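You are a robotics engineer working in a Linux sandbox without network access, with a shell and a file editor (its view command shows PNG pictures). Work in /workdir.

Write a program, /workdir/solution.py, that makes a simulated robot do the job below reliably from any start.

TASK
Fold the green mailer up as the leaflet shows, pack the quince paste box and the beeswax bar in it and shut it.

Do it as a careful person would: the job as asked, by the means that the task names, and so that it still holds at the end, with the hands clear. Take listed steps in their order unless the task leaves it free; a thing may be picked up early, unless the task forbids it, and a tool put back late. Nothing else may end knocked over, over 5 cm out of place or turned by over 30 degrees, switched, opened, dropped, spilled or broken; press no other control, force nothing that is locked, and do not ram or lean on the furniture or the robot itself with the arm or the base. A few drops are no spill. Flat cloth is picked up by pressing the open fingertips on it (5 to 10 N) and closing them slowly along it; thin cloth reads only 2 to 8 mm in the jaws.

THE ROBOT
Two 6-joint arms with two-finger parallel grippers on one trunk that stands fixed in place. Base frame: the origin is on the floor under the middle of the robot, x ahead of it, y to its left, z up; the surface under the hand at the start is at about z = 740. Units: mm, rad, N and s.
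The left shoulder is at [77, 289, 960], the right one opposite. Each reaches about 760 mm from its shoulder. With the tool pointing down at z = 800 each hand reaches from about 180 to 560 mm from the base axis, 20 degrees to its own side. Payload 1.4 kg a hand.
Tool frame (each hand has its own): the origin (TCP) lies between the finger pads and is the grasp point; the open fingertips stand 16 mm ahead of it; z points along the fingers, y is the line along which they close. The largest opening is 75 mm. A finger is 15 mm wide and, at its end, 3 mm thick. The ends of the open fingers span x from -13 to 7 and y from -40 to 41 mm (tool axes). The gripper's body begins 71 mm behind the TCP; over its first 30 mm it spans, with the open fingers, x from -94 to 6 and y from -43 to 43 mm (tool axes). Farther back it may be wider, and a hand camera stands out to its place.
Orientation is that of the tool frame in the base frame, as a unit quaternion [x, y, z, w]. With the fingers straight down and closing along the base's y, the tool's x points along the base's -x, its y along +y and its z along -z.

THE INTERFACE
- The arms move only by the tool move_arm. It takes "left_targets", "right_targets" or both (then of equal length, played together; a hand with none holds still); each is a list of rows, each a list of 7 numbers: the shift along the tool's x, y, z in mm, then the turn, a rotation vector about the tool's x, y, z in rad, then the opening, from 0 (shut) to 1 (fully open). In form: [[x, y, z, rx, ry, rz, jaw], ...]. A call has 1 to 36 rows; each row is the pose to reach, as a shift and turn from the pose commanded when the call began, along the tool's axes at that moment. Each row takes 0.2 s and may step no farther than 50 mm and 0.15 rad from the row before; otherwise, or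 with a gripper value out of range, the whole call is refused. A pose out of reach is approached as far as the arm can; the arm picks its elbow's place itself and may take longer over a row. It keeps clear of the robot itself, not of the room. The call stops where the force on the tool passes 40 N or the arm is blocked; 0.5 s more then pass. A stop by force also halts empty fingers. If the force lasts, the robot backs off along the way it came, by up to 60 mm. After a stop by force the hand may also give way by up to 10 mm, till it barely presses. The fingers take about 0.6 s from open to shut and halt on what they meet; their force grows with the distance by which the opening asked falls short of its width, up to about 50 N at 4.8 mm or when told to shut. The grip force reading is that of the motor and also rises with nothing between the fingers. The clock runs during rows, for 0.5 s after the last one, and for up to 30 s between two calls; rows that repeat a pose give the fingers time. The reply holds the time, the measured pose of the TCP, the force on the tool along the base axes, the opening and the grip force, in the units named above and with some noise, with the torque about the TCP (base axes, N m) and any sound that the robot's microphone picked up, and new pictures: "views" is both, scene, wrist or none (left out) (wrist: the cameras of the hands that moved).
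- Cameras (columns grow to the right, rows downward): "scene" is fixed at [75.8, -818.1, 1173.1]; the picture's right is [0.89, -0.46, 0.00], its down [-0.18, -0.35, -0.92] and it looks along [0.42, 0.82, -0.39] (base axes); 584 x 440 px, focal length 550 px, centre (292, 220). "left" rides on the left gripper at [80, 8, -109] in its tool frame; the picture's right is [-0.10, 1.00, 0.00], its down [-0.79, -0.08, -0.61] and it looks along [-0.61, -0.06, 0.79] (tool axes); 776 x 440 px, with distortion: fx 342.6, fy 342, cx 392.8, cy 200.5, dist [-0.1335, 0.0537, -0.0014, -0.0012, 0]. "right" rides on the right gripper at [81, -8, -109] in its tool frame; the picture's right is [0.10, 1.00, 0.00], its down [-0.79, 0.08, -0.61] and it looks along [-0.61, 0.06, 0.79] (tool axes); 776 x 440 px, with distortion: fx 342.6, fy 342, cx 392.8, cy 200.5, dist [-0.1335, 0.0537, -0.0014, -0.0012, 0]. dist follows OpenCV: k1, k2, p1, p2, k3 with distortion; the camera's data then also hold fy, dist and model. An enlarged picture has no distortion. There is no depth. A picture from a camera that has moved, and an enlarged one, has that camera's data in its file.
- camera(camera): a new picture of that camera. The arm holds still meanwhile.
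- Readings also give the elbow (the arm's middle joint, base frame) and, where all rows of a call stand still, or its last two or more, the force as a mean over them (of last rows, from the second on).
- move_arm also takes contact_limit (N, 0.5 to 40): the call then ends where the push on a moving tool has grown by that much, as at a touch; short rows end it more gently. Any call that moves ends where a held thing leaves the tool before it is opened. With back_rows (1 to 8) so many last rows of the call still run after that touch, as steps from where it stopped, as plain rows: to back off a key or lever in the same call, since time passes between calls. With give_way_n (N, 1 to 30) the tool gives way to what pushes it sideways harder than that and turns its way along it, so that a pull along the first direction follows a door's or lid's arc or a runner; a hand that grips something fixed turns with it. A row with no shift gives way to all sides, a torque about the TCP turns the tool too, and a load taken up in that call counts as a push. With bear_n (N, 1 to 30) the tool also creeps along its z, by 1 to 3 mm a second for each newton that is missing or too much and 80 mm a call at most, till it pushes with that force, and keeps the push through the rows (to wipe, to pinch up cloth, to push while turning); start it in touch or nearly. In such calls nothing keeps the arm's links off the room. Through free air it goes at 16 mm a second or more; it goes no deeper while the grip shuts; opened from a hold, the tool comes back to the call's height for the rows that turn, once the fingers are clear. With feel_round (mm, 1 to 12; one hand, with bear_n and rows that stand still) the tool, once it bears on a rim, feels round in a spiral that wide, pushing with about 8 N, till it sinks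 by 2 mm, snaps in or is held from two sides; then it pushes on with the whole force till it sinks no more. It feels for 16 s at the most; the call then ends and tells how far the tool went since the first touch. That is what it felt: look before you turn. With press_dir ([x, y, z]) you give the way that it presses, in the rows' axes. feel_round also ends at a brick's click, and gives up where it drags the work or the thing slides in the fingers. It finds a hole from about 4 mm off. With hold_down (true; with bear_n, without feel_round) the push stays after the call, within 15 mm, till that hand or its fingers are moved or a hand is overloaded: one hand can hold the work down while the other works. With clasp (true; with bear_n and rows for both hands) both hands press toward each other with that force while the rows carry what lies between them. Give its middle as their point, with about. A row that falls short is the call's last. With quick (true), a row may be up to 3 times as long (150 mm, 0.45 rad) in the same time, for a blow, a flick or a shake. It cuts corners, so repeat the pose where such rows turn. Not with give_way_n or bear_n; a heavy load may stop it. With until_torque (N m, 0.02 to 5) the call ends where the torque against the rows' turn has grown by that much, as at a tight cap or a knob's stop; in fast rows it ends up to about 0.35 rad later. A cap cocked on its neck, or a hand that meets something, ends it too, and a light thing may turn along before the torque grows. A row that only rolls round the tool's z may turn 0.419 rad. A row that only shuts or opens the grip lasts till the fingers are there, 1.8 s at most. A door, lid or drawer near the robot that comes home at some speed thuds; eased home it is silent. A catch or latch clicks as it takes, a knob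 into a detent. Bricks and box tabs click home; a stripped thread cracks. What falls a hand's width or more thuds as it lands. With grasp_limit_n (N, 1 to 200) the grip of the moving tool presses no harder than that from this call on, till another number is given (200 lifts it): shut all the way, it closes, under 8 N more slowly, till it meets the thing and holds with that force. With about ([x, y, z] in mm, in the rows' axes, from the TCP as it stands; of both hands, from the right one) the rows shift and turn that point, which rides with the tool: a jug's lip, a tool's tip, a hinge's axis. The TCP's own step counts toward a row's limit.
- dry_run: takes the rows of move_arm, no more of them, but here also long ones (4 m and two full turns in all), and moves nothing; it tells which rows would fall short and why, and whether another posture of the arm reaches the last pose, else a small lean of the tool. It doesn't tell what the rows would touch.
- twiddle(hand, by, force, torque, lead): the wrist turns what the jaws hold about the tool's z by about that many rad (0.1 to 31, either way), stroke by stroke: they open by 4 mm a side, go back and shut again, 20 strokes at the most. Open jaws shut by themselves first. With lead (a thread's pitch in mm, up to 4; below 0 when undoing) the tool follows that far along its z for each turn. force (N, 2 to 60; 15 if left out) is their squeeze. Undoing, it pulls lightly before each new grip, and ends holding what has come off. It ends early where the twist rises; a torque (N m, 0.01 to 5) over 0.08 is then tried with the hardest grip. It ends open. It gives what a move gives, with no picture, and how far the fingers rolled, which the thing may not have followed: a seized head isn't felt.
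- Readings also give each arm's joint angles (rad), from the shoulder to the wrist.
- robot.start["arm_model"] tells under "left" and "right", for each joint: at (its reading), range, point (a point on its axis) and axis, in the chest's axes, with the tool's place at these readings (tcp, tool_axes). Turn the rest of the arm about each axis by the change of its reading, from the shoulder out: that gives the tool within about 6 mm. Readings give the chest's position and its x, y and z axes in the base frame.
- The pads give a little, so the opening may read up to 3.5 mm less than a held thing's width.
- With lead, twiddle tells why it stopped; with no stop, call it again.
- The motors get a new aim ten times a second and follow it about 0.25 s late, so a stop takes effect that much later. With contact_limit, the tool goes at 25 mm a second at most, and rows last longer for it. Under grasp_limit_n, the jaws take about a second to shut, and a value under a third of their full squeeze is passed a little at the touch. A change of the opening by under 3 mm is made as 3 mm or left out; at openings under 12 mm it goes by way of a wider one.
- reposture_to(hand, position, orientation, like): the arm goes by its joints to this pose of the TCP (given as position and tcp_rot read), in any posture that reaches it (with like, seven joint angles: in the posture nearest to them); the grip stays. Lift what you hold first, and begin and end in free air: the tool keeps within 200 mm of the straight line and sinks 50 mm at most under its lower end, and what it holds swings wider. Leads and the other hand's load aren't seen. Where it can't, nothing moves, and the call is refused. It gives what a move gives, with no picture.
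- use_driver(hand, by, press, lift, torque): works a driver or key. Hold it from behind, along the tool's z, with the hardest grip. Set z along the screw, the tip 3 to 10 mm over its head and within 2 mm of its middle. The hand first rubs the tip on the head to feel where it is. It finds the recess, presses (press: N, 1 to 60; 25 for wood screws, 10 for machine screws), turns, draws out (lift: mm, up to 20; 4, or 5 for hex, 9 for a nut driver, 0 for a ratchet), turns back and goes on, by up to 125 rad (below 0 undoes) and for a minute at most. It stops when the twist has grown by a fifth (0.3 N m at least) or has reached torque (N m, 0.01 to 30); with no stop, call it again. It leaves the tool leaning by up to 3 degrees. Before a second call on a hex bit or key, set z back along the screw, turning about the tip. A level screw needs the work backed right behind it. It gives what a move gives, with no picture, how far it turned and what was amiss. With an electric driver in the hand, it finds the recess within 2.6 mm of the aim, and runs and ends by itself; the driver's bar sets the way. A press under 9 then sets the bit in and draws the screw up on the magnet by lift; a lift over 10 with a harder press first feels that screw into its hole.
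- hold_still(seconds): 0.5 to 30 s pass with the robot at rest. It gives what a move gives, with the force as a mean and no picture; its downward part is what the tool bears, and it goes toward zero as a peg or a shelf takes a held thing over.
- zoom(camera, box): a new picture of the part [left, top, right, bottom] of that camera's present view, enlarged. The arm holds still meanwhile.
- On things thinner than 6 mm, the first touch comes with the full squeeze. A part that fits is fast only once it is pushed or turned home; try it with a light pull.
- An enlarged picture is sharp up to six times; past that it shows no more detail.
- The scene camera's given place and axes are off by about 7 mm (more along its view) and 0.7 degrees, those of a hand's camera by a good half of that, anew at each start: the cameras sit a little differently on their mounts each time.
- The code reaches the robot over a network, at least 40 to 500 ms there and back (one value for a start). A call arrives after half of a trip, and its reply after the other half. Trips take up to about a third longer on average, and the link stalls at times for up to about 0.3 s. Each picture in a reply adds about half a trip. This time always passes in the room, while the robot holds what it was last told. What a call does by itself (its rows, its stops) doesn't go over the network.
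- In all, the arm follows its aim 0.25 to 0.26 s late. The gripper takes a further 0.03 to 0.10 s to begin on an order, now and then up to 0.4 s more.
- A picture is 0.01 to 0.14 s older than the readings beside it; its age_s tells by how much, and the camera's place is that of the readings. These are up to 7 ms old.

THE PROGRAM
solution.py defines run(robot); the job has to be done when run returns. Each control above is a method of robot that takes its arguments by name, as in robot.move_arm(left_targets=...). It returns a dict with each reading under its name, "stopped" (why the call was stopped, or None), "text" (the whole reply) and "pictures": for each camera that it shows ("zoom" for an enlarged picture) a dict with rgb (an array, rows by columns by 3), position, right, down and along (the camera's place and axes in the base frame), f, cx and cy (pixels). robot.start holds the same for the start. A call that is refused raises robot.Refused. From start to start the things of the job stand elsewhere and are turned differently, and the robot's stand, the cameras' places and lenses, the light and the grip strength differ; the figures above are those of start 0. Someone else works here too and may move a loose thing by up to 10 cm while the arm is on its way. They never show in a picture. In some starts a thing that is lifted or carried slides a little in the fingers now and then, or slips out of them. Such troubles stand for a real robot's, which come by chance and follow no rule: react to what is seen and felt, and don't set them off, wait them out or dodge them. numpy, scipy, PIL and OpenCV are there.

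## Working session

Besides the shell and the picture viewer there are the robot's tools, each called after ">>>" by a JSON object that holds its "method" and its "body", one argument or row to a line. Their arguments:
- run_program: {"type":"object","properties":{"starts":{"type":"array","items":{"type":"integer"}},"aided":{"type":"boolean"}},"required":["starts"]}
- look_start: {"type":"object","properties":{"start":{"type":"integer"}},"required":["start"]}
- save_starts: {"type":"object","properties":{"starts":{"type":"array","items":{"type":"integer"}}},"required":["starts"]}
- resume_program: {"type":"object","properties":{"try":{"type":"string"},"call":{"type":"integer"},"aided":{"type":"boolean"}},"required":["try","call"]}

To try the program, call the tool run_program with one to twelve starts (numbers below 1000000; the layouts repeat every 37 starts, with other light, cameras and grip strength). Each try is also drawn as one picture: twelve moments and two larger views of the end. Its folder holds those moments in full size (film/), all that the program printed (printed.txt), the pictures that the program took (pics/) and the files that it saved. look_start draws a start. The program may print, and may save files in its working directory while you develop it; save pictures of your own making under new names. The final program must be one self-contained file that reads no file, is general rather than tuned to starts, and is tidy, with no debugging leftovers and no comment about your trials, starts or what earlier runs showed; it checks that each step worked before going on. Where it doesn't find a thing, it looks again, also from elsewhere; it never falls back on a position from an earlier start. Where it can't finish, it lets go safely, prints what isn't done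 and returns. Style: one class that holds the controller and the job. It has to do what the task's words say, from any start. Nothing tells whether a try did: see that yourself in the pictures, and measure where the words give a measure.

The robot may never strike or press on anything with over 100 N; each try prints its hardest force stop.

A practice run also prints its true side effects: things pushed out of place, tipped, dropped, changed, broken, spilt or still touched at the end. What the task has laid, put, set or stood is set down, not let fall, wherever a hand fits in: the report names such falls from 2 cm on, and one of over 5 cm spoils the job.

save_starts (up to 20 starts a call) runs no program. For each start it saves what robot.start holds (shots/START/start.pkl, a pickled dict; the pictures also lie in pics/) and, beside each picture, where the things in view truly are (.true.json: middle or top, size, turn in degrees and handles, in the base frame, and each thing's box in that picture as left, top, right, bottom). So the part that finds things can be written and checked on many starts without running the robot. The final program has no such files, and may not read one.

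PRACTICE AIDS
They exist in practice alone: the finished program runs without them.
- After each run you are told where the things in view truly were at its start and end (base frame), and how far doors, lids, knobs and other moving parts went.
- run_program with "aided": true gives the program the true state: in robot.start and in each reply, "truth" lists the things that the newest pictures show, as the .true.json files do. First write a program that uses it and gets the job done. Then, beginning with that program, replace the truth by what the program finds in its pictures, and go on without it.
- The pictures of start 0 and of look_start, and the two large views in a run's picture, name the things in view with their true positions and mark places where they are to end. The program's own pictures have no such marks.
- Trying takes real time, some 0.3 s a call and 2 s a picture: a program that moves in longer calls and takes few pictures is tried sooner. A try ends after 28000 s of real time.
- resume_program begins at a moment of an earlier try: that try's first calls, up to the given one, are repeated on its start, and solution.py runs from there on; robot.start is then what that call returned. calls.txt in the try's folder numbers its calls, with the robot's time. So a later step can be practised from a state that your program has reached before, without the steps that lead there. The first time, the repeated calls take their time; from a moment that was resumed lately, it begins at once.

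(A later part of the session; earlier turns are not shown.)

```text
truly, at the start (base frame, mm): green mailer middle [374.0, -72.0, 741.0], turned -52.0 degrees; quince paste box middle [362.0, 211.0, 749.0], turned 146.0 degrees; green mailer inside top [377.0, -70.0, 743.0], turned -52.0 degrees; beeswax bar middle [275.0, -393.0, 749.0], turned 151.0 degrees; green mailer left back ear middle [370.0, 79.0, 741.0], turned to 0.0 degrees (shut 90.0, open 0.0); green mailer right front ear middle [379.0, -223.0, 741.0], turned to -0.0 degrees (shut 90.0, open 0.0); green mailer left wall top middle [271.0, 59.0, 741.0], turned to 0.0 degrees (shut 90.0, open 0.0); green mailer left outer wall middle [293.0, 31.0, 741.0], turned to -0.0 degrees (shut 90.0, open 0.0); green mailer left inner wall middle [249.0, 86.0, 741.0], turned to 0.0 degrees (shut 90.0, open 0.0); green mailer front wall middle [303.0, -129.0, 741.0], turned to 0.0 degrees (shut 90.0, open 0.0); green mailer right outer wall middle [456.0, -175.0, 741.0], turned to -0.0 degrees (shut 90.0, open 0.0); green mailer left lid wing middle [448.0, 128.0, 741.0], turned to 0.0 degrees (shut 90.0, open 0.0); green mailer left front ear middle [228.0, -33.0, 741.0], turned to -0.0 degrees (shut 90.0, open 0.0); green mailer right wall top middle [478.0, -203.0, 741.0], turned to 0.0 degrees (shut 90.0, open 0.0); green mailer back wall middle [446.0, -15.0, 741.0], turned to -0.0 degrees (shut 90.0, open 0.0); green mailer right inner wall middle [500.0, -231.0, 741.0], turned to 0.0 degrees (shut 90.0, open 0.0)
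truly, at the end (base frame, mm): green mailer middle [439.0, -6.0, 741.0], turned -91.0 degrees; quince paste box middle [441.0, 27.0, 752.0], turned 179.0 degrees; green mailer inside top [443.0, -6.0, 743.0], turned -91.0 degrees; beeswax bar middle [444.0, -36.0, 752.0], turned 179.0 degrees; green mailer right wall top middle [438.0, -101.0, 806.0], turned to 93.1 degrees (shut 90.0, open 0.0); green mailer right outer wall middle [438.0, -104.0, 774.0], turned to 89.6 degrees (shut 90.0, open 0.0); green mailer right inner wall middle [438.0, -97.0, 774.0], turned to 86.2 degrees (shut 90.0, open 0.0); green mailer right lid wing middle [438.0, -90.0, 788.0], turned to 96.4 degrees (shut 90.0, open 0.0); green mailer left wall top middle [440.0, 90.0, 806.0], turned to 90.5 degrees (shut 90.0, open 0.0); green mailer left outer wall middle [440.0, 93.0, 774.0], turned to 89.6 degrees (shut 90.0, open 0.0); green mailer left lid wing middle [440.0, 79.0, 788.0], turned to 95.2 degrees (shut 90.0, open 0.0); green mailer tuck flap middle [383.0, -5.0, 788.0], turned to 92.9 degrees (shut 90.0, open 0.0); green mailer front wall middle [379.0, -5.0, 774.0], turned to 88.7 degrees (shut 90.0, open 0.0); green mailer lid middle [441.0, -6.0, 812.0], turned to 85.8 degrees (shut 90.0, open 0.0); green mailer back wall middle [498.0, -6.0, 774.0], turned to 89.1 degrees (shut 90.0, open 0.0); leaflet middle [740.0, -232.0, 873.0], turned -100.0 degrees
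truly, parts that move: green mailer left back ear turns from 90 (shut) to 0 (open) degrees: 0 at the start, -38.9 to 155.1 on the way, 89.5 at the end; green mailer right front ear turns from 90 (shut) to 0 (open) degrees: -0 at the start, -40.5 to 155.8 on the way, 89.5 at the end; green mailer left wall top turns from 90 (shut) to 0 (open) degrees: 0 at the start, -0.5 to 99.4 on the way, 90.5 at the end; green mailer left outer wall turns from 90 (shut) to 0 (open) degrees: -0 at the start, -0 to 90.4 on the way, 89.6 at the end; green mailer left inner wall turns from 90 (shut) to 0 (open) degrees: 0 at the start, -0.5 to 112.4 on the way, 88.9 at the end; green mailer front wall turns from 90 (shut) to 0 (open) degrees: 0 at the start, 0 to 151.3 on the way, 88.7 at the end; green mailer right outer wall turns from 90 (shut) to 0 (open) degrees: -0 at the start, -0 to 90.5 on the way, 89.6 at the end; green mailer left lid wing turns from 90 (shut) to 0 (open) degrees: 0 at the start, -1.6 to 172 on the way, 95.2 at the end
The mailer is folded, packed and shut.

start 68: the program ran to its end; ended at 990 s after 606 calls; force stops 0; side effects: none; picture: runs/096_start68/film.png
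truly, at the start (base frame, mm): green mailer middle [461.0, 33.0, 741.0], turned -95.0 degrees; quince paste box middle [419.0, 341.0, 749.0], turned 157.0 degrees; green mailer inside top [465.0, 33.0, 743.0], turned -95.0 degrees; beeswax bar middle [490.0, -290.0, 749.0], turned -55.0 degrees; green mailer left front ear middle [380.0, 161.0, 741.0], turned to -0.0 degrees (shut 90.0, open 0.0); green mailer right front ear middle [361.0, -80.0, 741.0], turned to -0.0 degrees (shut 90.0, open 0.0); green mailer front wall middle [370.0, 41.0, 741.0], turned to 0.0 degrees (shut 90.0, open 0.0); green mailer left outer wall middle [471.0, 164.0, 741.0], turned to -0.0 degrees (shut 90.0, open 0.0); green mailer left wall top middle [474.0, 200.0, 741.0], turned to 0.0 degrees (shut 90.0, open 0.0); green mailer left inner wall middle [477.0, 235.0, 741.0], turned to 0.0 degrees (shut 90.0, open 0.0); green mailer right outer wall middle [450.0, -97.0, 741.0], turned to -0.0 degrees (shut 90.0, open 0.0); green mailer right wall top middle [447.0, -133.0, 741.0], turned to 0.0 degrees (shut 90.0, open 0.0); green mailer right inner wall middle [445.0, -168.0, 741.0], turned to 0.0 degrees (shut 90.0, open 0.0); green mailer left back ear middle [560.0, 147.0, 741.0], turned to 0.0 degrees (shut 90.0, open 0.0); green mailer back wall middle [552.0, 26.0, 741.0], turned to -0.0 degrees (shut 90.0, open 0.0); green mailer right back ear middle [541.0, -94.0, 741.0], turned to 0.0 degrees (shut 90.0, open 0.0)
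truly, at the end (base frame, mm): green mailer middle [426.0, -13.0, 741.0], turned -92.0 degrees; green mailer right wall top middle [423.0, -109.0, 806.0], turned to 93.2 degrees (shut 90.0, open 0.0); green mailer right outer wall middle [423.0, -112.0, 774.0], turned to 89.6 degrees (shut 90.0, open 0.0); green mailer right inner wall middle [424.0, -105.0, 774.0], turned to 86.1 degrees (shut 90.0, open 0.0); green mailer left wall top middle [429.0, 82.0, 806.0], turned to 91.9 degrees (shut 90.0, open 0.0); green mailer right lid wing middle [425.0, -98.0, 780.0], turned to 95.2 degrees (shut 90.0, open 0.0); green mailer left outer wall middle [430.0, 85.0, 774.0], turned to 89.6 degrees (shut 90.0, open 0.0); green mailer left inner wall middle [429.0, 78.0, 774.0], turned to 87.5 degrees (shut 90.0, open 0.0); green mailer left lid wing middle [430.0, 72.0, 780.0], turned to 94.6 degrees (shut 90.0, open 0.0); green mailer lid middle [427.0, -13.0, 804.0], turned to 91.5 degrees (shut 90.0, open 0.0); green mailer front wall middle [367.0, -12.0, 774.0], turned to 89.4 degrees (shut 90.0, open 0.0); green mailer tuck flap middle [370.0, -12.0, 773.0], turned to 88.1 degrees (shut 90.0, open 0.0); green mailer back wall middle [485.0, -15.0, 774.0], turned to 90.8 degrees (shut 90.0, open 0.0)
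truly, parts that move: green mailer left front ear turns from 90 (shut) to 0 (open) degrees: -0 at the start, -34.3 to 155 on the way, 89.5 at the end; green mailer right front ear turns from 90 (shut) to 0 (open) degrees: -0 at the start, -34.3 to 155.5 on the way, 89.5 at the end; green mailer front wall turns from 90 (shut) to 0 (open) degrees: 0 at the start, 0 to 149.8 on the way, 89.4 at the end; green mailer left outer wall turns from 90 (shut) to 0 (open) degrees: -0 at the start, -0.5 to 90.4 on the way, 89.6 at the end; green mailer left wall top turns from 90 (shut) to 0 (open) degrees: 0 at the start, -1.6 to 98 on the way, 91.9 at the end; green mailer left inner wall turns from 90 (shut) to 0 (open) degrees: 0 at the start, -0.1 to 109.7 on the way, 87.5 at the end; green mailer right outer wall turns from 90 (shut) to 0 (open) degrees: -0 at the start, -0 to 90.5 on the way, 89.6 at the end; green mailer right wall top turns from 90 (shut) to 0 (open) degrees: 0 at the start, -0.5 to 99.2 on the way, 93.2 at the end
The mailer is folded, packed and shut.

start 70: the program ran to its end; ended at 920 s after 606 calls; force stops 0; side effects: none; picture: runs/096_start70/film.png
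truly, at the start (base frame, mm): green mailer middle [388.0, 37.0, 741.0], turned -10.0 degrees; quince paste box middle [261.0, 297.0, 749.0], turned 24.0 degrees; green mailer inside top [389.0, 41.0, 743.0], turned -10.0 degrees; beeswax bar middle [286.0, -159.0, 749.0], turned -17.0 degrees; green mailer left lid wing middle [309.0, 235.0, 741.0], turned to 0.0 degrees (shut 90.0, open 0.0); green mailer left back ear middle [284.0, 147.0, 741.0], turned to 0.0 degrees (shut 90.0, open 0.0); green mailer lid middle [419.0, 216.0, 741.0], turned to -0.0 degrees (shut 90.0, open 0.0); green mailer left front ear middle [254.0, -31.0, 741.0], turned to -0.0 degrees (shut 90.0, open 0.0); green mailer back wall middle [404.0, 128.0, 741.0], turned to -0.0 degrees (shut 90.0, open 0.0); green mailer tuck flap middle [433.0, 301.0, 741.0], turned to -0.0 degrees (shut 90.0, open 0.0); green mailer front wall middle [373.0, -53.0, 741.0], turned to 0.0 degrees (shut 90.0, open 0.0); green mailer left outer wall middle [259.0, 59.0, 741.0], turned to -0.0 degrees (shut 90.0, open 0.0); green mailer left wall top middle [224.0, 65.0, 741.0], turned to 0.0 degrees (shut 90.0, open 0.0); green mailer left inner wall middle [189.0, 71.0, 741.0], turned to 0.0 degrees (shut 90.0, open 0.0); green mailer right lid wing middle [529.0, 198.0, 741.0], turned to 0.0 degrees (shut 90.0, open 0.0); green mailer right back ear middle [523.0, 106.0, 741.0], turned to 0.0 degrees (shut 90.0, open 0.0)
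truly, at the end (base frame, mm): green mailer middle [426.0, 12.0, 741.0], turned -87.0 degrees; green mailer left wall top middle [421.0, 107.0, 806.0], turned to 92.3 degrees (shut 90.0, open 0.0); green mailer right wall top middle [430.0, -83.0, 806.0], turned to 93.3 degrees (shut 90.0, open 0.0); green mailer left outer wall middle [421.0, 111.0, 774.0], turned to 89.6 degrees (shut 90.0, open 0.0); green mailer left inner wall middle [422.0, 104.0, 774.0], turned to 87.1 degrees (shut 90.0, open 0.0); green mailer right outer wall middle [430.0, -86.0, 774.0], turned to 89.6 degrees (shut 90.0, open 0.0); green mailer left lid wing middle [423.0, 97.0, 780.0], turned to 94.9 degrees (shut 90.0, open 0.0); green mailer right inner wall middle [430.0, -79.0, 774.0], turned to 86.1 degrees (shut 90.0, open 0.0); green mailer right lid wing middle [431.0, -72.0, 780.0], turned to 95.9 degrees (shut 90.0, open 0.0); green mailer front wall middle [366.0, 10.0, 774.0], turned to 89.5 degrees (shut 90.0, open 0.0); green mailer tuck flap middle [370.0, 10.0, 773.0], turned to 88.1 degrees (shut 90.0, open 0.0); green mailer lid middle [426.0, 12.0, 804.0], turned to 91.5 degrees (shut 90.0, open 0.0); green mailer back wall middle [484.0, 15.0, 774.0], turned to 90.8 degrees (shut 90.0, open 0.0)
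truly, parts that move: green mailer left lid wing turns from 90 (shut) to 0 (open) degrees: 0 at the start, -1.6 to 172 on the way, 94.9 at the end; green mailer left back ear turns from 90 (shut) to 0 (open) degrees: 0 at the start, -37.7 to 155.1 on the way, 89.5 at the end; green mailer lid turns from 90 (shut) to 0 (open) degrees: -0 at the start, -34.3 to 91.5 on the way, 91.5 at the end; green mailer left front ear turns from 90 (shut) to 0 (open) degrees: -0 at the start, -35.1 to 154.3 on the way, 89.5 at the end; green mailer back wall turns from 90 (shut) to 0 (open) degrees: -0 at the start, -0 to 150.4 on the way, 90.8 at the end; green mailer tuck flap turns from 90 (shut) to 0 (open) degrees: -0 at the start, -0.7 to 123.4 on the way, 88.1 at the end; green mailer front wall turns from 90 (shut) to 0 (open) degrees: 0 at the start, 0 to 150 on the way, 89.5 at the end; green mailer left outer wall turns from 90 (shut) to 0 (open) degrees: -0 at the start, -0 to 90.5 on the way, 89.6 at the end
The mailer is folded, packed and shut.

start 72: the program ran to its end; ended at 1121 s after 619 calls; force stops 0; side effects: none; picture: runs/096_start72/film.png
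truly, at the start (base frame, mm): green mailer middle [452.0, -136.0, 741.0], turned -99.0 degrees; quince paste box middle [365.0, 231.0, 749.0], turned 100.0 degrees; green mailer inside top [456.0, -136.0, 743.0], turned -99.0 degrees; beeswax bar middle [655.0, -393.0, 749.0], turned -139.0 degrees; green mailer left front ear middle [383.0, -1.0, 741.0], turned to -0.0 degrees (shut 90.0, open 0.0); green mailer front wall middle [362.0, -121.0, 741.0], turned to 0.0 degrees (shut 90.0, open 0.0); green mailer left outer wall middle [473.0, -6.0, 741.0], turned to -0.0 degrees (shut 90.0, open 0.0); green mailer left wall top middle [479.0, 29.0, 741.0], turned to 0.0 degrees (shut 90.0, open 0.0); green mailer left inner wall middle [485.0, 64.0, 741.0], turned to 0.0 degrees (shut 90.0, open 0.0); green mailer right inner wall middle [419.0, -335.0, 741.0], turned to 0.0 degrees (shut 90.0, open 0.0); green mailer right wall top middle [425.0, -300.0, 741.0], turned to 0.0 degrees (shut 90.0, open 0.0); green mailer right front ear middle [343.0, -241.0, 741.0], turned to -0.0 degrees (shut 90.0, open 0.0); green mailer left back ear middle [561.0, -30.0, 741.0], turned to 0.0 degrees (shut 90.0, open 0.0); green mailer right outer wall middle [431.0, -265.0, 741.0], turned to -0.0 degrees (shut 90.0, open 0.0); green mailer back wall middle [542.0, -150.0, 741.0], turned to -0.0 degrees (shut 90.0, open 0.0); green mailer right back ear middle [521.0, -270.0, 741.0], turned to 0.0 degrees (shut 90.0, open 0.0)
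truly, at the end (base frame, mm): green mailer middle [421.0, 5.0, 741.0], turned -89.0 degrees; green mailer left wall top middle [420.0, 101.0, 806.0], turned to 93.0 degrees (shut 90.0, open 0.0); green mailer left outer wall middle [420.0, 104.0, 774.0], turned to 89.6 degrees (shut 90.0, open 0.0); green mailer right wall top middle [422.0, -90.0, 806.0], turned to 93.1 degrees (shut 90.0, open 0.0); green mailer left inner wall middle [420.0, 97.0, 774.0], turned to 86.4 degrees (shut 90.0, open 0.0); green mailer left lid wing middle [421.0, 90.0, 780.0], turned to 96.0 degrees (shut 90.0, open 0.0); green mailer right outer wall middle [422.0, -93.0, 774.0], turned to 89.6 degrees (shut 90.0, open 0.0); green mailer right inner wall middle [422.0, -86.0, 774.0], turned to 86.3 degrees (shut 90.0, open 0.0); green mailer right lid wing middle [423.0, -79.0, 780.0], turned to 96.9 degrees (shut 90.0, open 0.0); green mailer lid middle [422.0, 5.0, 804.0], turned to 91.5 degrees (shut 90.0, open 0.0); green mailer front wall middle [362.0, 5.0, 774.0], turned to 89.4 degrees (shut 90.0, open 0.0); green mailer tuck flap middle [365.0, 5.0, 773.0], turned to 88.1 degrees (shut 90.0, open 0.0); green mailer back wall middle [480.0, 6.0, 774.0], turned to 90.8 degrees (shut 90.0, open 0.0)
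truly, parts that move: green mailer left front ear turns from 90 (shut) to 0 (open) degrees: -0 at the start, -28.2 to 158.4 on the way, 89.5 at the end; green mailer front wall turns from 90 (shut) to 0 (open) degrees: 0 at the start, 0 to 148.5 on the way, 89.4 at the end; green mailer left outer wall turns from 90 (shut) to 0 (open) degrees: -0 at the start, -0 to 90.4 on the way, 89.6 at the end; green mailer left wall top turns from 90 (shut) to 0 (open) degrees: 0 at the start, -0.2 to 99.1 on the way, 93 at the end; green mailer left inner wall turns from 90 (shut) to 0 (open) degrees: 0 at the start, 0 to 111.8 on the way, 86.4 at the end; green mailer right inner wall turns from 90 (shut) to 0 (open) degrees: 0 at the start, -0.2 to 110.2 on the way, 86.3 at the end; green mailer right wall top turns from 90 (shut) to 0 (open) degrees: 0 at the start, -1.5 to 99.3 on the way, 93.1 at the end; green mailer right front ear turns from 90 (shut) to 0 (open) degrees: -0 at the start, -28.2 to 154 on the way, 89.5 at the end
The mailer is folded, packed and shut.

start 73: the program ran to its end; ended at 890 s after 597 calls; force stops 0; side effects: none; picture: runs/096_start73/film.png
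truly, at the start (base frame, mm): green mailer middle [460.0, 86.0, 741.0], turned -71.0 degrees; quince paste box middle [546.0, 409.0, 749.0], turned 42.0 degrees; green mailer inside top [464.0, 87.0, 743.0], turned -71.0 degrees; beeswax bar middle [473.0, -302.0, 749.0], turned -75.0 degrees; green mailer left front ear middle [335.0, 171.0, 741.0], turned to -0.0 degrees (shut 90.0, open 0.0); green mailer front wall middle [374.0, 56.0, 741.0], turned to 0.0 degrees (shut 90.0, open 0.0); green mailer left outer wall middle [418.0, 210.0, 741.0], turned to -0.0 degrees (shut 90.0, open 0.0); green mailer left wall top middle [406.0, 244.0, 741.0], turned to 0.0 degrees (shut 90.0, open 0.0); green mailer left inner wall middle [395.0, 277.0, 741.0], turned to 0.0 degrees (shut 90.0, open 0.0); green mailer left back ear middle [506.0, 230.0, 741.0], turned to 0.0 degrees (shut 90.0, open 0.0); green mailer right front ear middle [414.0, -58.0, 741.0], turned to -0.0 degrees (shut 90.0, open 0.0); green mailer back wall middle [547.0, 115.0, 741.0], turned to -0.0 degrees (shut 90.0, open 0.0); green mailer right outer wall middle [502.0, -38.0, 741.0], turned to -0.0 degrees (shut 90.0, open 0.0); green mailer right wall top middle [514.0, -72.0, 741.0], turned to 0.0 degrees (shut 90.0, open 0.0); green mailer left lid wing middle [596.0, 250.0, 741.0], turned to 0.0 degrees (shut 90.0, open 0.0); green mailer right back ear middle [585.0, 0.0, 741.0], turned to 0.0 degrees (shut 90.0, open 0.0)
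truly, at the end (base frame, mm): green mailer middle [424.0, 13.0, 741.0], turned -89.0 degrees; green mailer left wall top middle [422.0, 108.0, 806.0], turned to 92.8 degrees (shut 90.0, open 0.0); green mailer right wall top middle [425.0, -82.0, 806.0], turned to 94.0 degrees (shut 90.0, open 0.0); green mailer left outer wall middle [422.0, 111.0, 774.0], turned to 89.6 degrees (shut 90.0, open 0.0); green mailer left inner wall middle [422.0, 104.0, 774.0], turned to 86.6 degrees (shut 90.0, open 0.0); green mailer right outer wall middle [425.0, -86.0, 774.0], turned to 89.6 degrees (shut 90.0, open 0.0); green mailer left lid wing middle [423.0, 98.0, 780.0], turned to 93.7 degrees (shut 90.0, open 0.0); green mailer right inner wall middle [425.0, -79.0, 774.0], turned to 85.4 degrees (shut 90.0, open 0.0); green mailer right lid wing middle [426.0, -72.0, 780.0], turned to 96.0 degrees (shut 90.0, open 0.0); green mailer front wall middle [364.0, 12.0, 774.0], turned to 89.4 degrees (shut 90.0, open 0.0); green mailer tuck flap middle [368.0, 12.0, 773.0], turned to 88.1 degrees (shut 90.0, open 0.0); green mailer lid middle [424.0, 13.0, 804.0], turned to 91.5 degrees (shut 90.0, open 0.0); green mailer back wall middle [482.0, 14.0, 774.0], turned to 90.8 degrees (shut 90.0, open 0.0)
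truly, parts that move: green mailer left front ear turns from 90 (shut) to 0 (open) degrees: -0 at the start, -32.2 to 157.9 on the way, 89.5 at the end; green mailer front wall turns from 90 (shut) to 0 (open) degrees: 0 at the start, 0 to 149.3 on the way, 89.4 at the end; green mailer left outer wall turns from 90 (shut) to 0 (open) degrees: -0 at the start, -0 to 90.5 on the way, 89.6 at the end; green mailer left wall top turns from 90 (shut) to 0 (open) degrees: 0 at the start, -0.7 to 99.3 on the way, 92.8 at the end; green mailer left inner wall turns from 90 (shut) to 0 (open) degrees: 0 at the start, -0.1 to 111.4 on the way, 86.6 at the end; green mailer left back ear turns from 90 (shut) to 0 (open) degrees: 0 at the start, -39.3 to 154.3 on the way, 89.5 at the end; green mailer right front ear turns from 90 (shut) to 0 (open) degrees: -0 at the start, -32.2 to 156.8 on the way, 89.5 at the end; green mailer back wall turns from 90 (shut) to 0 (open) degrees: -0 at the start, -0 to 150.8 on the way, 90.8 at the end
The mailer is folded, packed and shut.

start 94: the program ran to its end; ended at 1088 s after 613 calls; force stops 2, the hardest at 40 N; side effects: none; picture: runs/096_start94/film.png
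truly, at the start (base frame, mm): green mailer middle [363.0, -44.0, 741.0], turned -127.0 degrees; quince paste box middle [252.0, 350.0, 749.0], turned -150.0 degrees; green mailer inside top [366.0, -47.0, 743.0], turned -127.0 degrees; beeswax bar middle [421.0, -364.0, 749.0], turned 51.0 degrees; green mailer right outer wall middle [285.0, -149.0, 741.0], turned to -0.0 degrees (shut 90.0, open 0.0); green mailer right wall top middle [264.0, -178.0, 741.0], turned to 0.0 degrees (shut 90.0, open 0.0); green mailer left front ear middle [363.0, 107.0, 741.0], turned to -0.0 degrees (shut 90.0, open 0.0); green mailer right back ear middle [363.0, -195.0, 741.0], turned to 0.0 degrees (shut 90.0, open 0.0); green mailer right inner wall middle [243.0, -207.0, 741.0], turned to 0.0 degrees (shut 90.0, open 0.0); green mailer right front ear middle [218.0, -88.0, 741.0], turned to -0.0 degrees (shut 90.0, open 0.0); green mailer front wall middle [290.0, 10.0, 741.0], turned to 0.0 degrees (shut 90.0, open 0.0); green mailer back wall middle [437.0, -99.0, 741.0], turned to -0.0 degrees (shut 90.0, open 0.0); green mailer left outer wall middle [441.0, 61.0, 741.0], turned to -0.0 degrees (shut 90.0, open 0.0); green mailer left wall top middle [462.0, 90.0, 741.0], turned to 0.0 degrees (shut 90.0, open 0.0); green mailer right lid wing middle [443.0, -242.0, 741.0], turned to 0.0 degrees (shut 90.0, open 0.0); green mailer left inner wall middle [483.0, 118.0, 741.0], turned to 0.0 degrees (shut 90.0, open 0.0)
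truly, at the end (base frame, mm): green mailer middle [428.0, 3.0, 741.0], turned -87.0 degrees; green mailer right wall top middle [432.0, -92.0, 806.0], turned to 93.3 degrees (shut 90.0, open 0.0); green mailer left wall top middle [423.0, 98.0, 806.0], turned to 93.7 degrees (shut 90.0, open 0.0); green mailer right outer wall middle [432.0, -96.0, 774.0], turned to 89.6 degrees (shut 90.0, open 0.0); green mailer right inner wall middle [432.0, -89.0, 774.0], turned to 86.1 degrees (shut 90.0, open 0.0); green mailer left outer wall middle [423.0, 101.0, 774.0], turned to 89.6 degrees (shut 90.0, open 0.0); green mailer right lid wing middle [433.0, -81.0, 780.0], turned to 96.8 degrees (shut 90.0, open 0.0); green mailer left inner wall middle [423.0, 94.0, 774.0], turned to 85.7 degrees (shut 90.0, open 0.0); green mailer left lid wing middle [425.0, 88.0, 780.0], turned to 94.3 degrees (shut 90.0, open 0.0); green mailer front wall middle [368.0, 0.0, 774.0], turned to 89.4 degrees (shut 90.0, open 0.0); green mailer tuck flap middle [371.0, 0.0, 773.0], turned to 88.1 degrees (shut 90.0, open 0.0); green mailer lid middle [428.0, 3.0, 804.0], turned to 91.5 degrees (shut 90.0, open 0.0); green mailer back wall middle [486.0, 5.0, 774.0], turned to 90.8 degrees (shut 90.0, open 0.0)
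truly, parts that move: green mailer right outer wall turns from 90 (shut) to 0 (open) degrees: -0 at the start, -0 to 90.4 on the way, 89.6 at the end; green mailer right wall top turns from 90 (shut) to 0 (open) degrees: 0 at the start, -0.8 to 99.4 on the way, 93.3 at the end; green mailer left front ear turns from 90 (shut) to 0 (open) degrees: -0 at the start, -35.5 to 157.1 on the way, 89.5 at the end; green mailer right back ear turns from 90 (shut) to 0 (open) degrees: 0 at the start, -37.5 to 158.3 on the way, 89.5 at the end; green mailer right inner wall turns from 90 (shut) to 0 (open) degrees: 0 at the start, -0.1 to 111 on the way, 86.1 at the end; green mailer right front ear turns from 90 (shut) to 0 (open) degrees: -0 at the start, -35.5 to 155.5 on the way, 89.5 at the end; green mailer front wall turns from 90 (shut) to 0 (open) degrees: 0 at the start, 0 to 150.1 on the way, 89.4 at the end; green mailer back wall turns from 90 (shut) to 0 (open) degrees: -0 at the start, -0 to 150.4 on the way, 90.8 at the end
The mailer is folded, packed and shut.

start 95: the program ran to its end; ended at 1053 s after 609 calls; force stops 0; side effects: none; picture: runs/096_start95/film.png
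truly, at the start (base frame, mm): green mailer middle [412.0, -116.0, 741.0], turned -88.0 degrees; quince paste box middle [483.0, 173.0, 749.0], turned -89.0 degrees; green mailer inside top [416.0, -116.0, 743.0], turned -88.0 degrees; beeswax bar middle [454.0, -452.0, 749.0], turned 52.0 degrees; green mailer left front ear middle [317.0, 2.0, 741.0], turned to -0.0 degrees (shut 90.0, open 0.0); green mailer left wall top middle [406.0, 51.0, 741.0], turned to 0.0 degrees (shut 90.0, open 0.0); green mailer left outer wall middle [407.0, 15.0, 741.0], turned to -0.0 degrees (shut 90.0, open 0.0); green mailer left inner wall middle [404.0, 86.0, 741.0], turned to 0.0 degrees (shut 90.0, open 0.0); green mailer front wall middle [321.0, -119.0, 741.0], turned to 0.0 degrees (shut 90.0, open 0.0); green mailer left back ear middle [498.0, 9.0, 741.0], turned to 0.0 degrees (shut 90.0, open 0.0); green mailer back wall middle [503.0, -113.0, 741.0], turned to -0.0 degrees (shut 90.0, open 0.0); green mailer right front ear middle [326.0, -240.0, 741.0], turned to -0.0 degrees (shut 90.0, open 0.0); green mailer left lid wing middle [590.0, 2.0, 741.0], turned to 0.0 degrees (shut 90.0, open 0.0); green mailer right inner wall middle [419.0, -318.0, 741.0], turned to 0.0 degrees (shut 90.0, open 0.0); green mailer right outer wall middle [416.0, -247.0, 741.0], turned to -0.0 degrees (shut 90.0, open 0.0); green mailer right wall top middle [418.0, -283.0, 741.0], turned to 0.0 degrees (shut 90.0, open 0.0)
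truly, at the end (base frame, mm): green mailer middle [435.0, 2.0, 741.0], turned -90.0 degrees; beeswax bar middle [441.0, -29.0, 752.0], turned 1.0 degrees; green mailer left wall top middle [434.0, 97.0, 806.0], turned to 92.2 degrees (shut 90.0, open 0.0); green mailer left outer wall middle [434.0, 101.0, 774.0], turned to 89.6 degrees (shut 90.0, open 0.0); green mailer left lid wing middle [434.0, 87.0, 783.0], turned to 95.4 degrees (shut 90.0, open 0.0); green mailer right wall top middle [436.0, -93.0, 806.0], turned to 93.4 degrees (shut 90.0, open 0.0); green mailer right outer wall middle [436.0, -96.0, 774.0], turned to 89.6 degrees (shut 90.0, open 0.0); green mailer right inner wall middle [436.0, -89.0, 774.0], turned to 86.0 degrees (shut 90.0, open 0.0); green mailer right lid wing middle [436.0, -83.0, 783.0], turned to 95.4 degrees (shut 90.0, open 0.0); green mailer tuck flap middle [379.0, 2.0, 778.0], turned to 90.6 degrees (shut 90.0, open 0.0); green mailer lid middle [436.0, 2.0, 807.0], turned to 89.0 degrees (shut 90.0, open 0.0); green mailer front wall middle [376.0, 2.0, 774.0], turned to 89.4 degrees (shut 90.0, open 0.0); green mailer back wall middle [494.0, 2.0, 774.0], turned to 90.7 degrees (shut 90.0, open 0.0)
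truly, parts that move: green mailer left front ear turns from 90 (shut) to 0 (open) degrees: -0 at the start, -37 to 157.5 on the way, 89.5 at the end; green mailer left wall top turns from 90 (shut) to 0 (open) degrees: 0 at the start, -0.4 to 98.8 on the way, 92.2 at the end; green mailer left outer wall turns from 90 (shut) to 0 (open) degrees: -0 at the start, -0 to 90.5 on the way, 89.6 at the end; green mailer left inner wall turns from 90 (shut) to 0 (open) degrees: 0 at the start, -0.1 to 111.6 on the way, 87.2 at the end; green mailer front wall turns from 90 (shut) to 0 (open) degrees: 0 at the start, 0 to 150.5 on the way, 89.4 at the end; green mailer left back ear turns from 90 (shut) to 0 (open) degrees: 0 at the start, -25.4 to 152.9 on the way, 89.5 at the end; green mailer back wall turns from 90 (shut) to 0 (open) degrees: -0 at the start, -0.1 to 146.8 on the way, 90.7 at the end; green mailer right front ear turns from 90 (shut) to 0 (open) degrees: -0 at the start, -37 to 159.3 on the way, 89.5 at the end
The mailer is folded, packed and shut.

start 96: the program ran to its end; ended at 1057 s after 600 calls; force stops 0; side effects: none; picture: runs/096_start96/film.png
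truly, at the start (base frame, mm): green mailer middle [489.0, 16.0, 741.0], turned 52.0 degrees; quince paste box middle [423.0, 404.0, 749.0], turned -166.0 degrees; green mailer inside top [486.0, 18.0, 743.0], turned 52.0 degrees; beeswax bar middle [412.0, -259.0, 749.0], turned -28.0 degrees; green mailer right lid wing middle [415.0, 216.0, 741.0], turned to 0.0 degrees (shut 90.0, open 0.0); green mailer left inner wall middle [364.0, -143.0, 741.0], turned to 0.0 degrees (shut 90.0, open 0.0); green mailer tuck flap middle [279.0, 182.0, 741.0], turned to -0.0 degrees (shut 90.0, open 0.0); green mailer left wall top middle [386.0, -115.0, 741.0], turned to 0.0 degrees (shut 90.0, open 0.0)
truly, at the end (base frame, mm): green mailer middle [426.0, 0.0, 741.0], turned -88.0 degrees; green mailer right wall top middle [429.0, -95.0, 806.0], turned to 93.0 degrees (shut 90.0, open 0.0); green mailer left wall top middle [423.0, 95.0, 806.0], turned to 93.9 degrees (shut 90.0, open 0.0); green mailer right outer wall middle [429.0, -99.0, 774.0], turned to 89.6 degrees (shut 90.0, open 0.0); green mailer left outer wall middle [423.0, 98.0, 774.0], turned to 89.6 degrees (shut 90.0, open 0.0); green mailer right inner wall middle [429.0, -92.0, 774.0], turned to 86.4 degrees (shut 90.0, open 0.0); green mailer left inner wall middle [423.0, 91.0, 774.0], turned to 85.5 degrees (shut 90.0, open 0.0); green mailer right lid wing middle [430.0, -85.0, 780.0], turned to 95.3 degrees (shut 90.0, open 0.0); green mailer left lid wing middle [424.0, 84.0, 780.0], turned to 95.4 degrees (shut 90.0, open 0.0); green mailer front wall middle [367.0, -2.0, 774.0], turned to 89.6 degrees (shut 90.0, open 0.0); green mailer tuck flap middle [370.0, -2.0, 773.0], turned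 to 88.1 degrees (shut 90.0, open 0.0); green mailer lid middle [427.0, 0.0, 804.0], turned to 91.5 degrees (shut 90.0, open 0.0); green mailer back wall middle [485.0, 2.0, 774.0], turned to 90.8 degrees (shut 90.0, open 0.0)
truly, parts that move: green mailer right lid wing turns from 90 (shut) to 0 (open) degrees: 0 at the start, -2.8 to 172 on the way, 95.3 at the end; green mailer left inner wall turns from 90 (shut) to 0 (open) degrees: 0 at the start, -0.1 to 109.8 on the way, 85.5 at the end; green mailer tuck flap turns from 90 (shut) to 0 (open) degrees: -0 at the start, -0 to 116 on the way, 88.1 at the end; green mailer left wall top turns from 90 (shut) to 0 (open) degrees: 0 at the start, -0.8 to 99.2 on the way, 93.9 at the end; green mailer lid turns from 90 (shut) to 0 (open) degrees: -0 at the start, -36.5 to 91.5 on the way, 91.5 at the end; green mailer left outer wall turns from 90 (shut) to 0 (open) degrees: -0 at the start, -0 to 90.5 on the way, 89.6 at the end; green mailer left lid wing turns from 90 (shut) to 0 (open) degrees: 0 at the start, -1.5 to 172 on the way, 95.4 at the end; green mailer left back ear turns from 90 (shut) to 0 (open) degrees: 0 at the start, -50 to 157.1 on the way, 89.5 at the end
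The mailer is folded, packed and shut.

start 98: the program ran to its end; ended at 877 s after 612 calls; force stops 1, the hardest at 40 N; side effects: none; picture: runs/096_start98/film.png
truly, at the start (base frame, mm): green mailer middle [425.0, 12.0, 741.0], turned -107.0 degrees; quince paste box middle [585.0, 342.0, 749.0], turned -87.0 degrees; green mailer inside top [428.0, 11.0, 743.0], turned -107.0 degrees; beeswax bar middle [441.0, -487.0, 749.0], turned 53.0 degrees; green mailer right front ear middle [303.0, -77.0, 741.0], turned to -0.0 degrees (shut 90.0, open 0.0); green mailer right wall top middle [375.0, -148.0, 741.0], turned to 0.0 degrees (shut 90.0, open 0.0); green mailer right inner wall middle [365.0, -181.0, 741.0], turned to 0.0 degrees (shut 90.0, open 0.0); green mailer right outer wall middle [386.0, -113.0, 741.0], turned to -0.0 degrees (shut 90.0, open 0.0); green mailer right back ear middle [475.0, -130.0, 741.0], turned to 0.0 degrees (shut 90.0, open 0.0); green mailer front wall middle [337.0, 39.0, 741.0], turned to 0.0 degrees (shut 90.0, open 0.0); green mailer back wall middle [512.0, -15.0, 741.0], turned to -0.0 degrees (shut 90.0, open 0.0); green mailer right lid wing middle [566.0, -148.0, 741.0], turned to 0.0 degrees (shut 90.0, open 0.0); green mailer left front ear middle [374.0, 154.0, 741.0], turned to -0.0 degrees (shut 90.0, open 0.0); green mailer lid middle [598.0, -41.0, 741.0], turned to -0.0 degrees (shut 90.0, open 0.0); green mailer left inner wall middle [484.0, 205.0, 741.0], turned to 0.0 degrees (shut 90.0, open 0.0); green mailer left outer wall middle [463.0, 137.0, 741.0], turned to -0.0 degrees (shut 90.0, open 0.0)
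truly, at the end (base frame, mm): green mailer middle [434.0, 2.0, 741.0], turned -90.0 degrees; green mailer left wall top middle [433.0, 97.0, 806.0], turned to 92.0 degrees (shut 90.0, open 0.0); green mailer right wall top middle [434.0, -93.0, 806.0], turned to 94.0 degrees (shut 90.0, open 0.0); green mailer left outer wall middle [433.0, 101.0, 774.0], turned to 89.6 degrees (shut 90.0, open 0.0); green mailer right outer wall middle [434.0, -97.0, 774.0], turned to 89.6 degrees (shut 90.0, open 0.0); green mailer left inner wall middle [433.0, 93.0, 774.0], turned to 87.4 degrees (shut 90.0, open 0.0); green mailer left lid wing middle [434.0, 87.0, 780.0], turned to 93.9 degrees (shut 90.0, open 0.0); green mailer right inner wall middle [434.0, -89.0, 774.0], turned to 85.4 degrees (shut 90.0, open 0.0); green mailer right lid wing middle [435.0, -83.0, 780.0], turned to 95.5 degrees (shut 90.0, open 0.0); green mailer front wall middle [374.0, 2.0, 774.0], turned to 89.4 degrees (shut 90.0, open 0.0); green mailer tuck flap middle [377.0, 2.0, 773.0], turned to 88.1 degrees (shut 90.0, open 0.0); green mailer lid middle [434.0, 2.0, 804.0], turned to 91.5 degrees (shut 90.0, open 0.0); green mailer back wall middle [492.0, 2.0, 774.0], turned to 90.8 degrees (shut 90.0, open 0.0)
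truly, parts that move: green mailer right front ear turns from 90 (shut) to 0 (open) degrees: -0 at the start, -30 to 153.3 on the way, 89.5 at the end; green mailer right wall top turns from 90 (shut) to 0 (open) degrees: 0 at the start, 0 to 99 on the way, 94 at the end; green mailer right inner wall turns from 90 (shut) to 0 (open) degrees: 0 at the start, -0.1 to 104.9 on the way, 85.4 at the end; green mailer right outer wall turns from 90 (shut) to 0 (open) degrees: -0 at the start, -0 to 90.5 on the way, 89.6 at the end; green mailer right back ear turns from 90 (shut) to 0 (open) degrees: 0 at the start, -27.7 to 154.1 on the way, 89.5 at the end; green mailer front wall turns from 90 (shut) to 0 (open) degrees: 0 at the start, 0 to 148.8 on the way, 89.4 at the end; green mailer back wall turns from 90 (shut) to 0 (open) degrees: -0 at the start, -0.1 to 147.5 on the way, 90.8 at the end; green mailer right lid wing turns from 90 (shut) to 0 (open) degrees: 0 at the start, -1.5 to 172 on the way, 95.5 at the end
The mailer is folded, packed and shut.
```

```bash
cd /workdir && cmp job.py solution.py && grep -n "def " job.py | sed -n '95,175p' && sed -n '/def fold_wing(/,$p' job.py
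```

```text
903:    def drag_way(self):
905:        def farthest(middle, yaw):
918:    def drag(self):
920:        def inside(points):
923:        def onto(hand, point):
947:    def lay_out(self):
959:    def prepare(self):
968:    def lid_hand_first(self):
972:    def pinch_front(self, hand, height=120.0):
974:        def grip(z, tilt):
985:    def swing_home(self):
999:    def bring_home(self):
1007:    def face_robot(self):
1011:    def side_pose(self, s):
1015:    def side_look(self, s, *doubted):
1021:    def steady(self, s, force):
1037:    def pry(self, hand, edge, toward, preload, path, height=60.0):
1049:    def scoop(self, hand, by, rise=11.0):
1054:    def push_front(self, u, hand, holder):
1066:    def fold_front(self):
1092:    def get_under_back(self, u, hand, holder):
1107:    def fold_back(self):
1135:    def fold_ear(self, s, end, hand, holder):
1156:    def pinch_ear(self, s, end, hand, holder):
1164:    def fold_ears(self):
1182:    def stand_up(self, s, end, hand, holder):
1190:    def square_walls(self, s, hand, holder):
1202:    def side_way(self, s, *places):
1206:    def lay_flat(self, s, hand, holder):
1217:    def raise_side(self, s, hand, holder, higher):
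1240:    def leave_ridge(self, s, hand):
1249:    def crease_rim(self, s, hand, holder):
1271:    def roll_side(self, s, hand, holder):
1292:    def lock_side(self, s, hand, holder, clicks):
1302:    def fold_side(self, s):
1324:    def fold_sides(self):
1332:    def contains(self, name, views):
1341:    def seat(self, hand, name, view):
1347:    def carry_in(self, hand, name, u, leeway):
1349:        def held_at(u, v, z):
1370:    def pack(self, name, u):
1386:    def pack_goods(self):
1393:    def on_lid(self, lid, u, along, inside):
1397:    def on_tuck(self, lid, tuck, u, reach):
1401:    def wing_tool(self, s, lid):
1406:    def bend_tuck(self):
1418:    def crease_tuck(self):
1420:        def grip(lid, jaw=0.0, back=0.0):
1444:    def fold_wing(self, s, hand, holder, tipped):
1467:    def fold_wings(self):
1486:    def astride(self, tilt):
1490:    def reopen(self):
1502:    def tuck_in(self, farther):
1528:    def shut(self):
1547:    def let_go(self):
1555:    def steps(self):
1562:    def work(self, steps):
1574:def run(robot):
    def fold_wing(self, s, hand, holder, tipped):
        """Sweep a wing round and pinch it against the lid for a moment; tells whether both were between the fingers.

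        The push tips the lid forward, so the finger's way is laid out for a lid that gives as far as `tipped`."""
        lid = self.angles["lid"]
        tool = self.wing_tool(s, lid)
        path = [(self.on_lid(lid + part * (tipped - lid), s * (87 + 38 * cos(a) + 2 * sin(a)),
                             np.interp(a, (70, 125), (47 - tipped / 4, 56)), 38 * sin(a) - 4 * cos(a)), tool, jaw)
                for a, part, jaw in ((-35, 0, 0), (5, 0.5, 12), (27, 1, 36), (48, 1, 50), (70, 0.75, 60),
                                     (95, 0.25, 64), (125, 0, 50), (145, 0, 38))]
        self.travel({hand: tip_at(self.on_lid(lid, 190 * s, 60, -36), tool)}, 160)
        self.trace(hand, path, holder, self.V, limit=20)
        self.follow(holder)
        self.move({hand: [tip_at(self.on_lid(lid, 56 * s, 56, 1.5), tool)] * 4})
        self.wait(0.8)
        pinched = self.opening(hand) > 4.2
        self.move({hand: [(self.pose(hand)[0], None, 20)] * 3})
        self.sync(hand)
        self.trace(hand, [(self.on_lid(lid, u * s, 62, inside), tool, jaw)
                          for u, inside, jaw in ((62, 24, 34), (85, 36, 46), (150, 36, 46))], holder, self.V, limit=10)
        self.sync(hand)
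        return pinched

    def fold_wings(self):
        for s in (-1, 1):
            hand, holder = HANDS[::-s]
            for tipped in (19, 30, 8, 38, 22):
                pinched = self.pinch_front(holder)
                if pinched:
                    self.lean_on(holder, 14, -Z)
                    self.side_look(s)
                    pinched = self.fold_wing(s, hand, holder, tipped)
                if pinched:
                    self.angles["wing", s] = 95
                self.release(holder, 50, 60)
                self.survey()
                self.bring_home()
                if pinched:
                    break
            else:
                raise RuntimeError("a wing of the lid does not fold")

    def astride(self, tilt):
        """A tool whose fingers stand before and behind the lid's front edge."""
        return spin(self.U, tilt) @ tilted(self.U, 25)

    def reopen(self):
        """Push on the tuck flap's edge till a half-shut lid stands up again, which also bends the flap anew."""
        tool = leaning(self.U, 22, 18)
        edges = [self.on_tuck(self.angles["lid"], self.angles["tuck"], -15, reach) for reach in (85, 58)]
        edges += [self.on_tuck(lid, tuck, -15, 58) for lid, tuck in ((46, 78), (30, 98), (10, 102), (-12, 102))]
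        path = [(edge + tool @ (17.7, 0, 13.8), tool, 0) for edge in edges]
        self.travel({"left": tip_at(*path[0])}, 160)
        self.trace("left", path[1:], "right", limit=22)
        self.wait(3)
        self.move({"left": [tip_at(path[-1][0] - self.V * 70 - self.U * u + Z * 10, tool) for u in (0, 150)]}, step=15)
        self.angles.update(lid=5, tuck=55)

    def tuck_in(self, farther):
        """With the right hand on a side wall, curl the tuck flap back, lead it down behind the front wall and press."""
        self.move({"right": [tip_at(self.spot(u, -5, z), leaning(-self.U, 66, 18)) for u, z in ((170, 105), (105, 90), (93, 76))]})
        self.stay(["right"], 4, bear_n=5)
        self.lean_on("right", 18, -Z)
        self.side_look(-1, "lid", "tuck")
        if self.angles["lid"] > 35:
            self.reopen()
            self.side_look(-1, "lid", "tuck")
        lid, tuck = self.angles["lid"], self.angles["tuck"]
        steps = [(lid, tuck - 22, 14 - lid / 5, 75)]
        steps += [step for step in ((8, 55, 10, 75), (26, 60, 5, 75), (40, 70, 3, 75)) if step[0] >= min(lid, 40)]
        steps += [(44, 88, 3, 68), (45, 102, 6, 60)] + [(45, 110 + farther, 9, 54)] * 2
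        path = [(self.on_tuck(lid, tuck, 10, 40), self.astride(tilt), jaw) for lid, tuck, tilt, jaw in steps]
        self.travel({"left": tip_at(path[0][0] + Z * 15, *path[0][1:], self.V)}, self.height_of("tuck", 0, 297) + 40)
        self.trace("left", path[:-4], "right", self.V, limit=22)
        self.trace("left", path[-4:], "right", self.V, limit=32)
        for v, z, tilt, facing, limit in ((farther - 47, 95, 13, 1, 14), (farther - 50, 82, 15, 1, 16),
                                          (-52, 72, 16, 1, 16), (-8, 87, 8, -1, 5), (-28, 89, 0, -1, 8)):
            self.trace("left", [(self.spot(10, v, z), self.astride(tilt), 54)], "right", facing * self.V, limit, 12)
        self.stay(["right"], 8, bear_n=3)
        position = self.pose("right")[0]
        self.move({"right": [(position + Z * 12,), (position + Z * 50 + self.U * 90,)]})
        self.sync("right")
        self.stay(["left"], 10, bear_n=8)

    def shut(self):
        """Shut the lid, hold it till its crease has set, and see that it stays."""
        for attempt in range(5):
            if self.angles["lid"] < 68:
                self.tuck_in(3 * attempt)
            else:
                self.land("left", self.spot(0, -32, self.height_of("lid", 0, 215) + 5), tilted(self.U, 15), height=130)
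            self.stay(["left"], 10, bear_n=16)
            self.wait(12 + 4 * attempt)
            self.unload("left")
            self.wait(6)
            self.angles.update(lid=90, tuck=88)
            self.survey("lid", "tuck")
            if self.angles["lid"] > 82:
                return
        raise RuntimeError("the lid does not stay shut")

    # ------------------------------------------------------------ the job

    def let_go(self):
        """Open the fingers of both hands a little and take the hands clear."""
        for hand in HANDS:
            self.sync(hand)
            self.move({hand: [(None, None, min(OPEN, self.opening(hand) + 15))] * 2}, grasp_limit_n=200)
            self.withdraw(hand, 90)
        self.rest(*HANDS, height=200)

    def steps(self):
        return [("clear a place for the mailer", self.prepare), ("fold the front wall", self.fold_front),
                ("fold the back wall", self.fold_back), ("turn the mailer", self.face_robot),
                ("fold the ears", self.fold_ears), ("fold the side walls", self.fold_sides),
                ("pack the goods", self.pack_goods), ("crease the tuck flap", self.crease_tuck),
                ("fold the wings", self.fold_wings), ("shut the lid", self.shut)]

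    def work(self, steps):
        for number, (_, step) in enumerate(steps):
            try:
                step()
            except (RuntimeError, self.robot.Refused) as trouble:
                self.let_go()
                print(f"Stopped, as {trouble}. Not done: {', '.join(what for what, _ in steps[number:])}.")
                return
        self.rest(*HANDS)
        print("The mailer is folded, packed and shut.")


def run(robot):
    packer = Packer(robot)
    packer.work(packer.steps())
```

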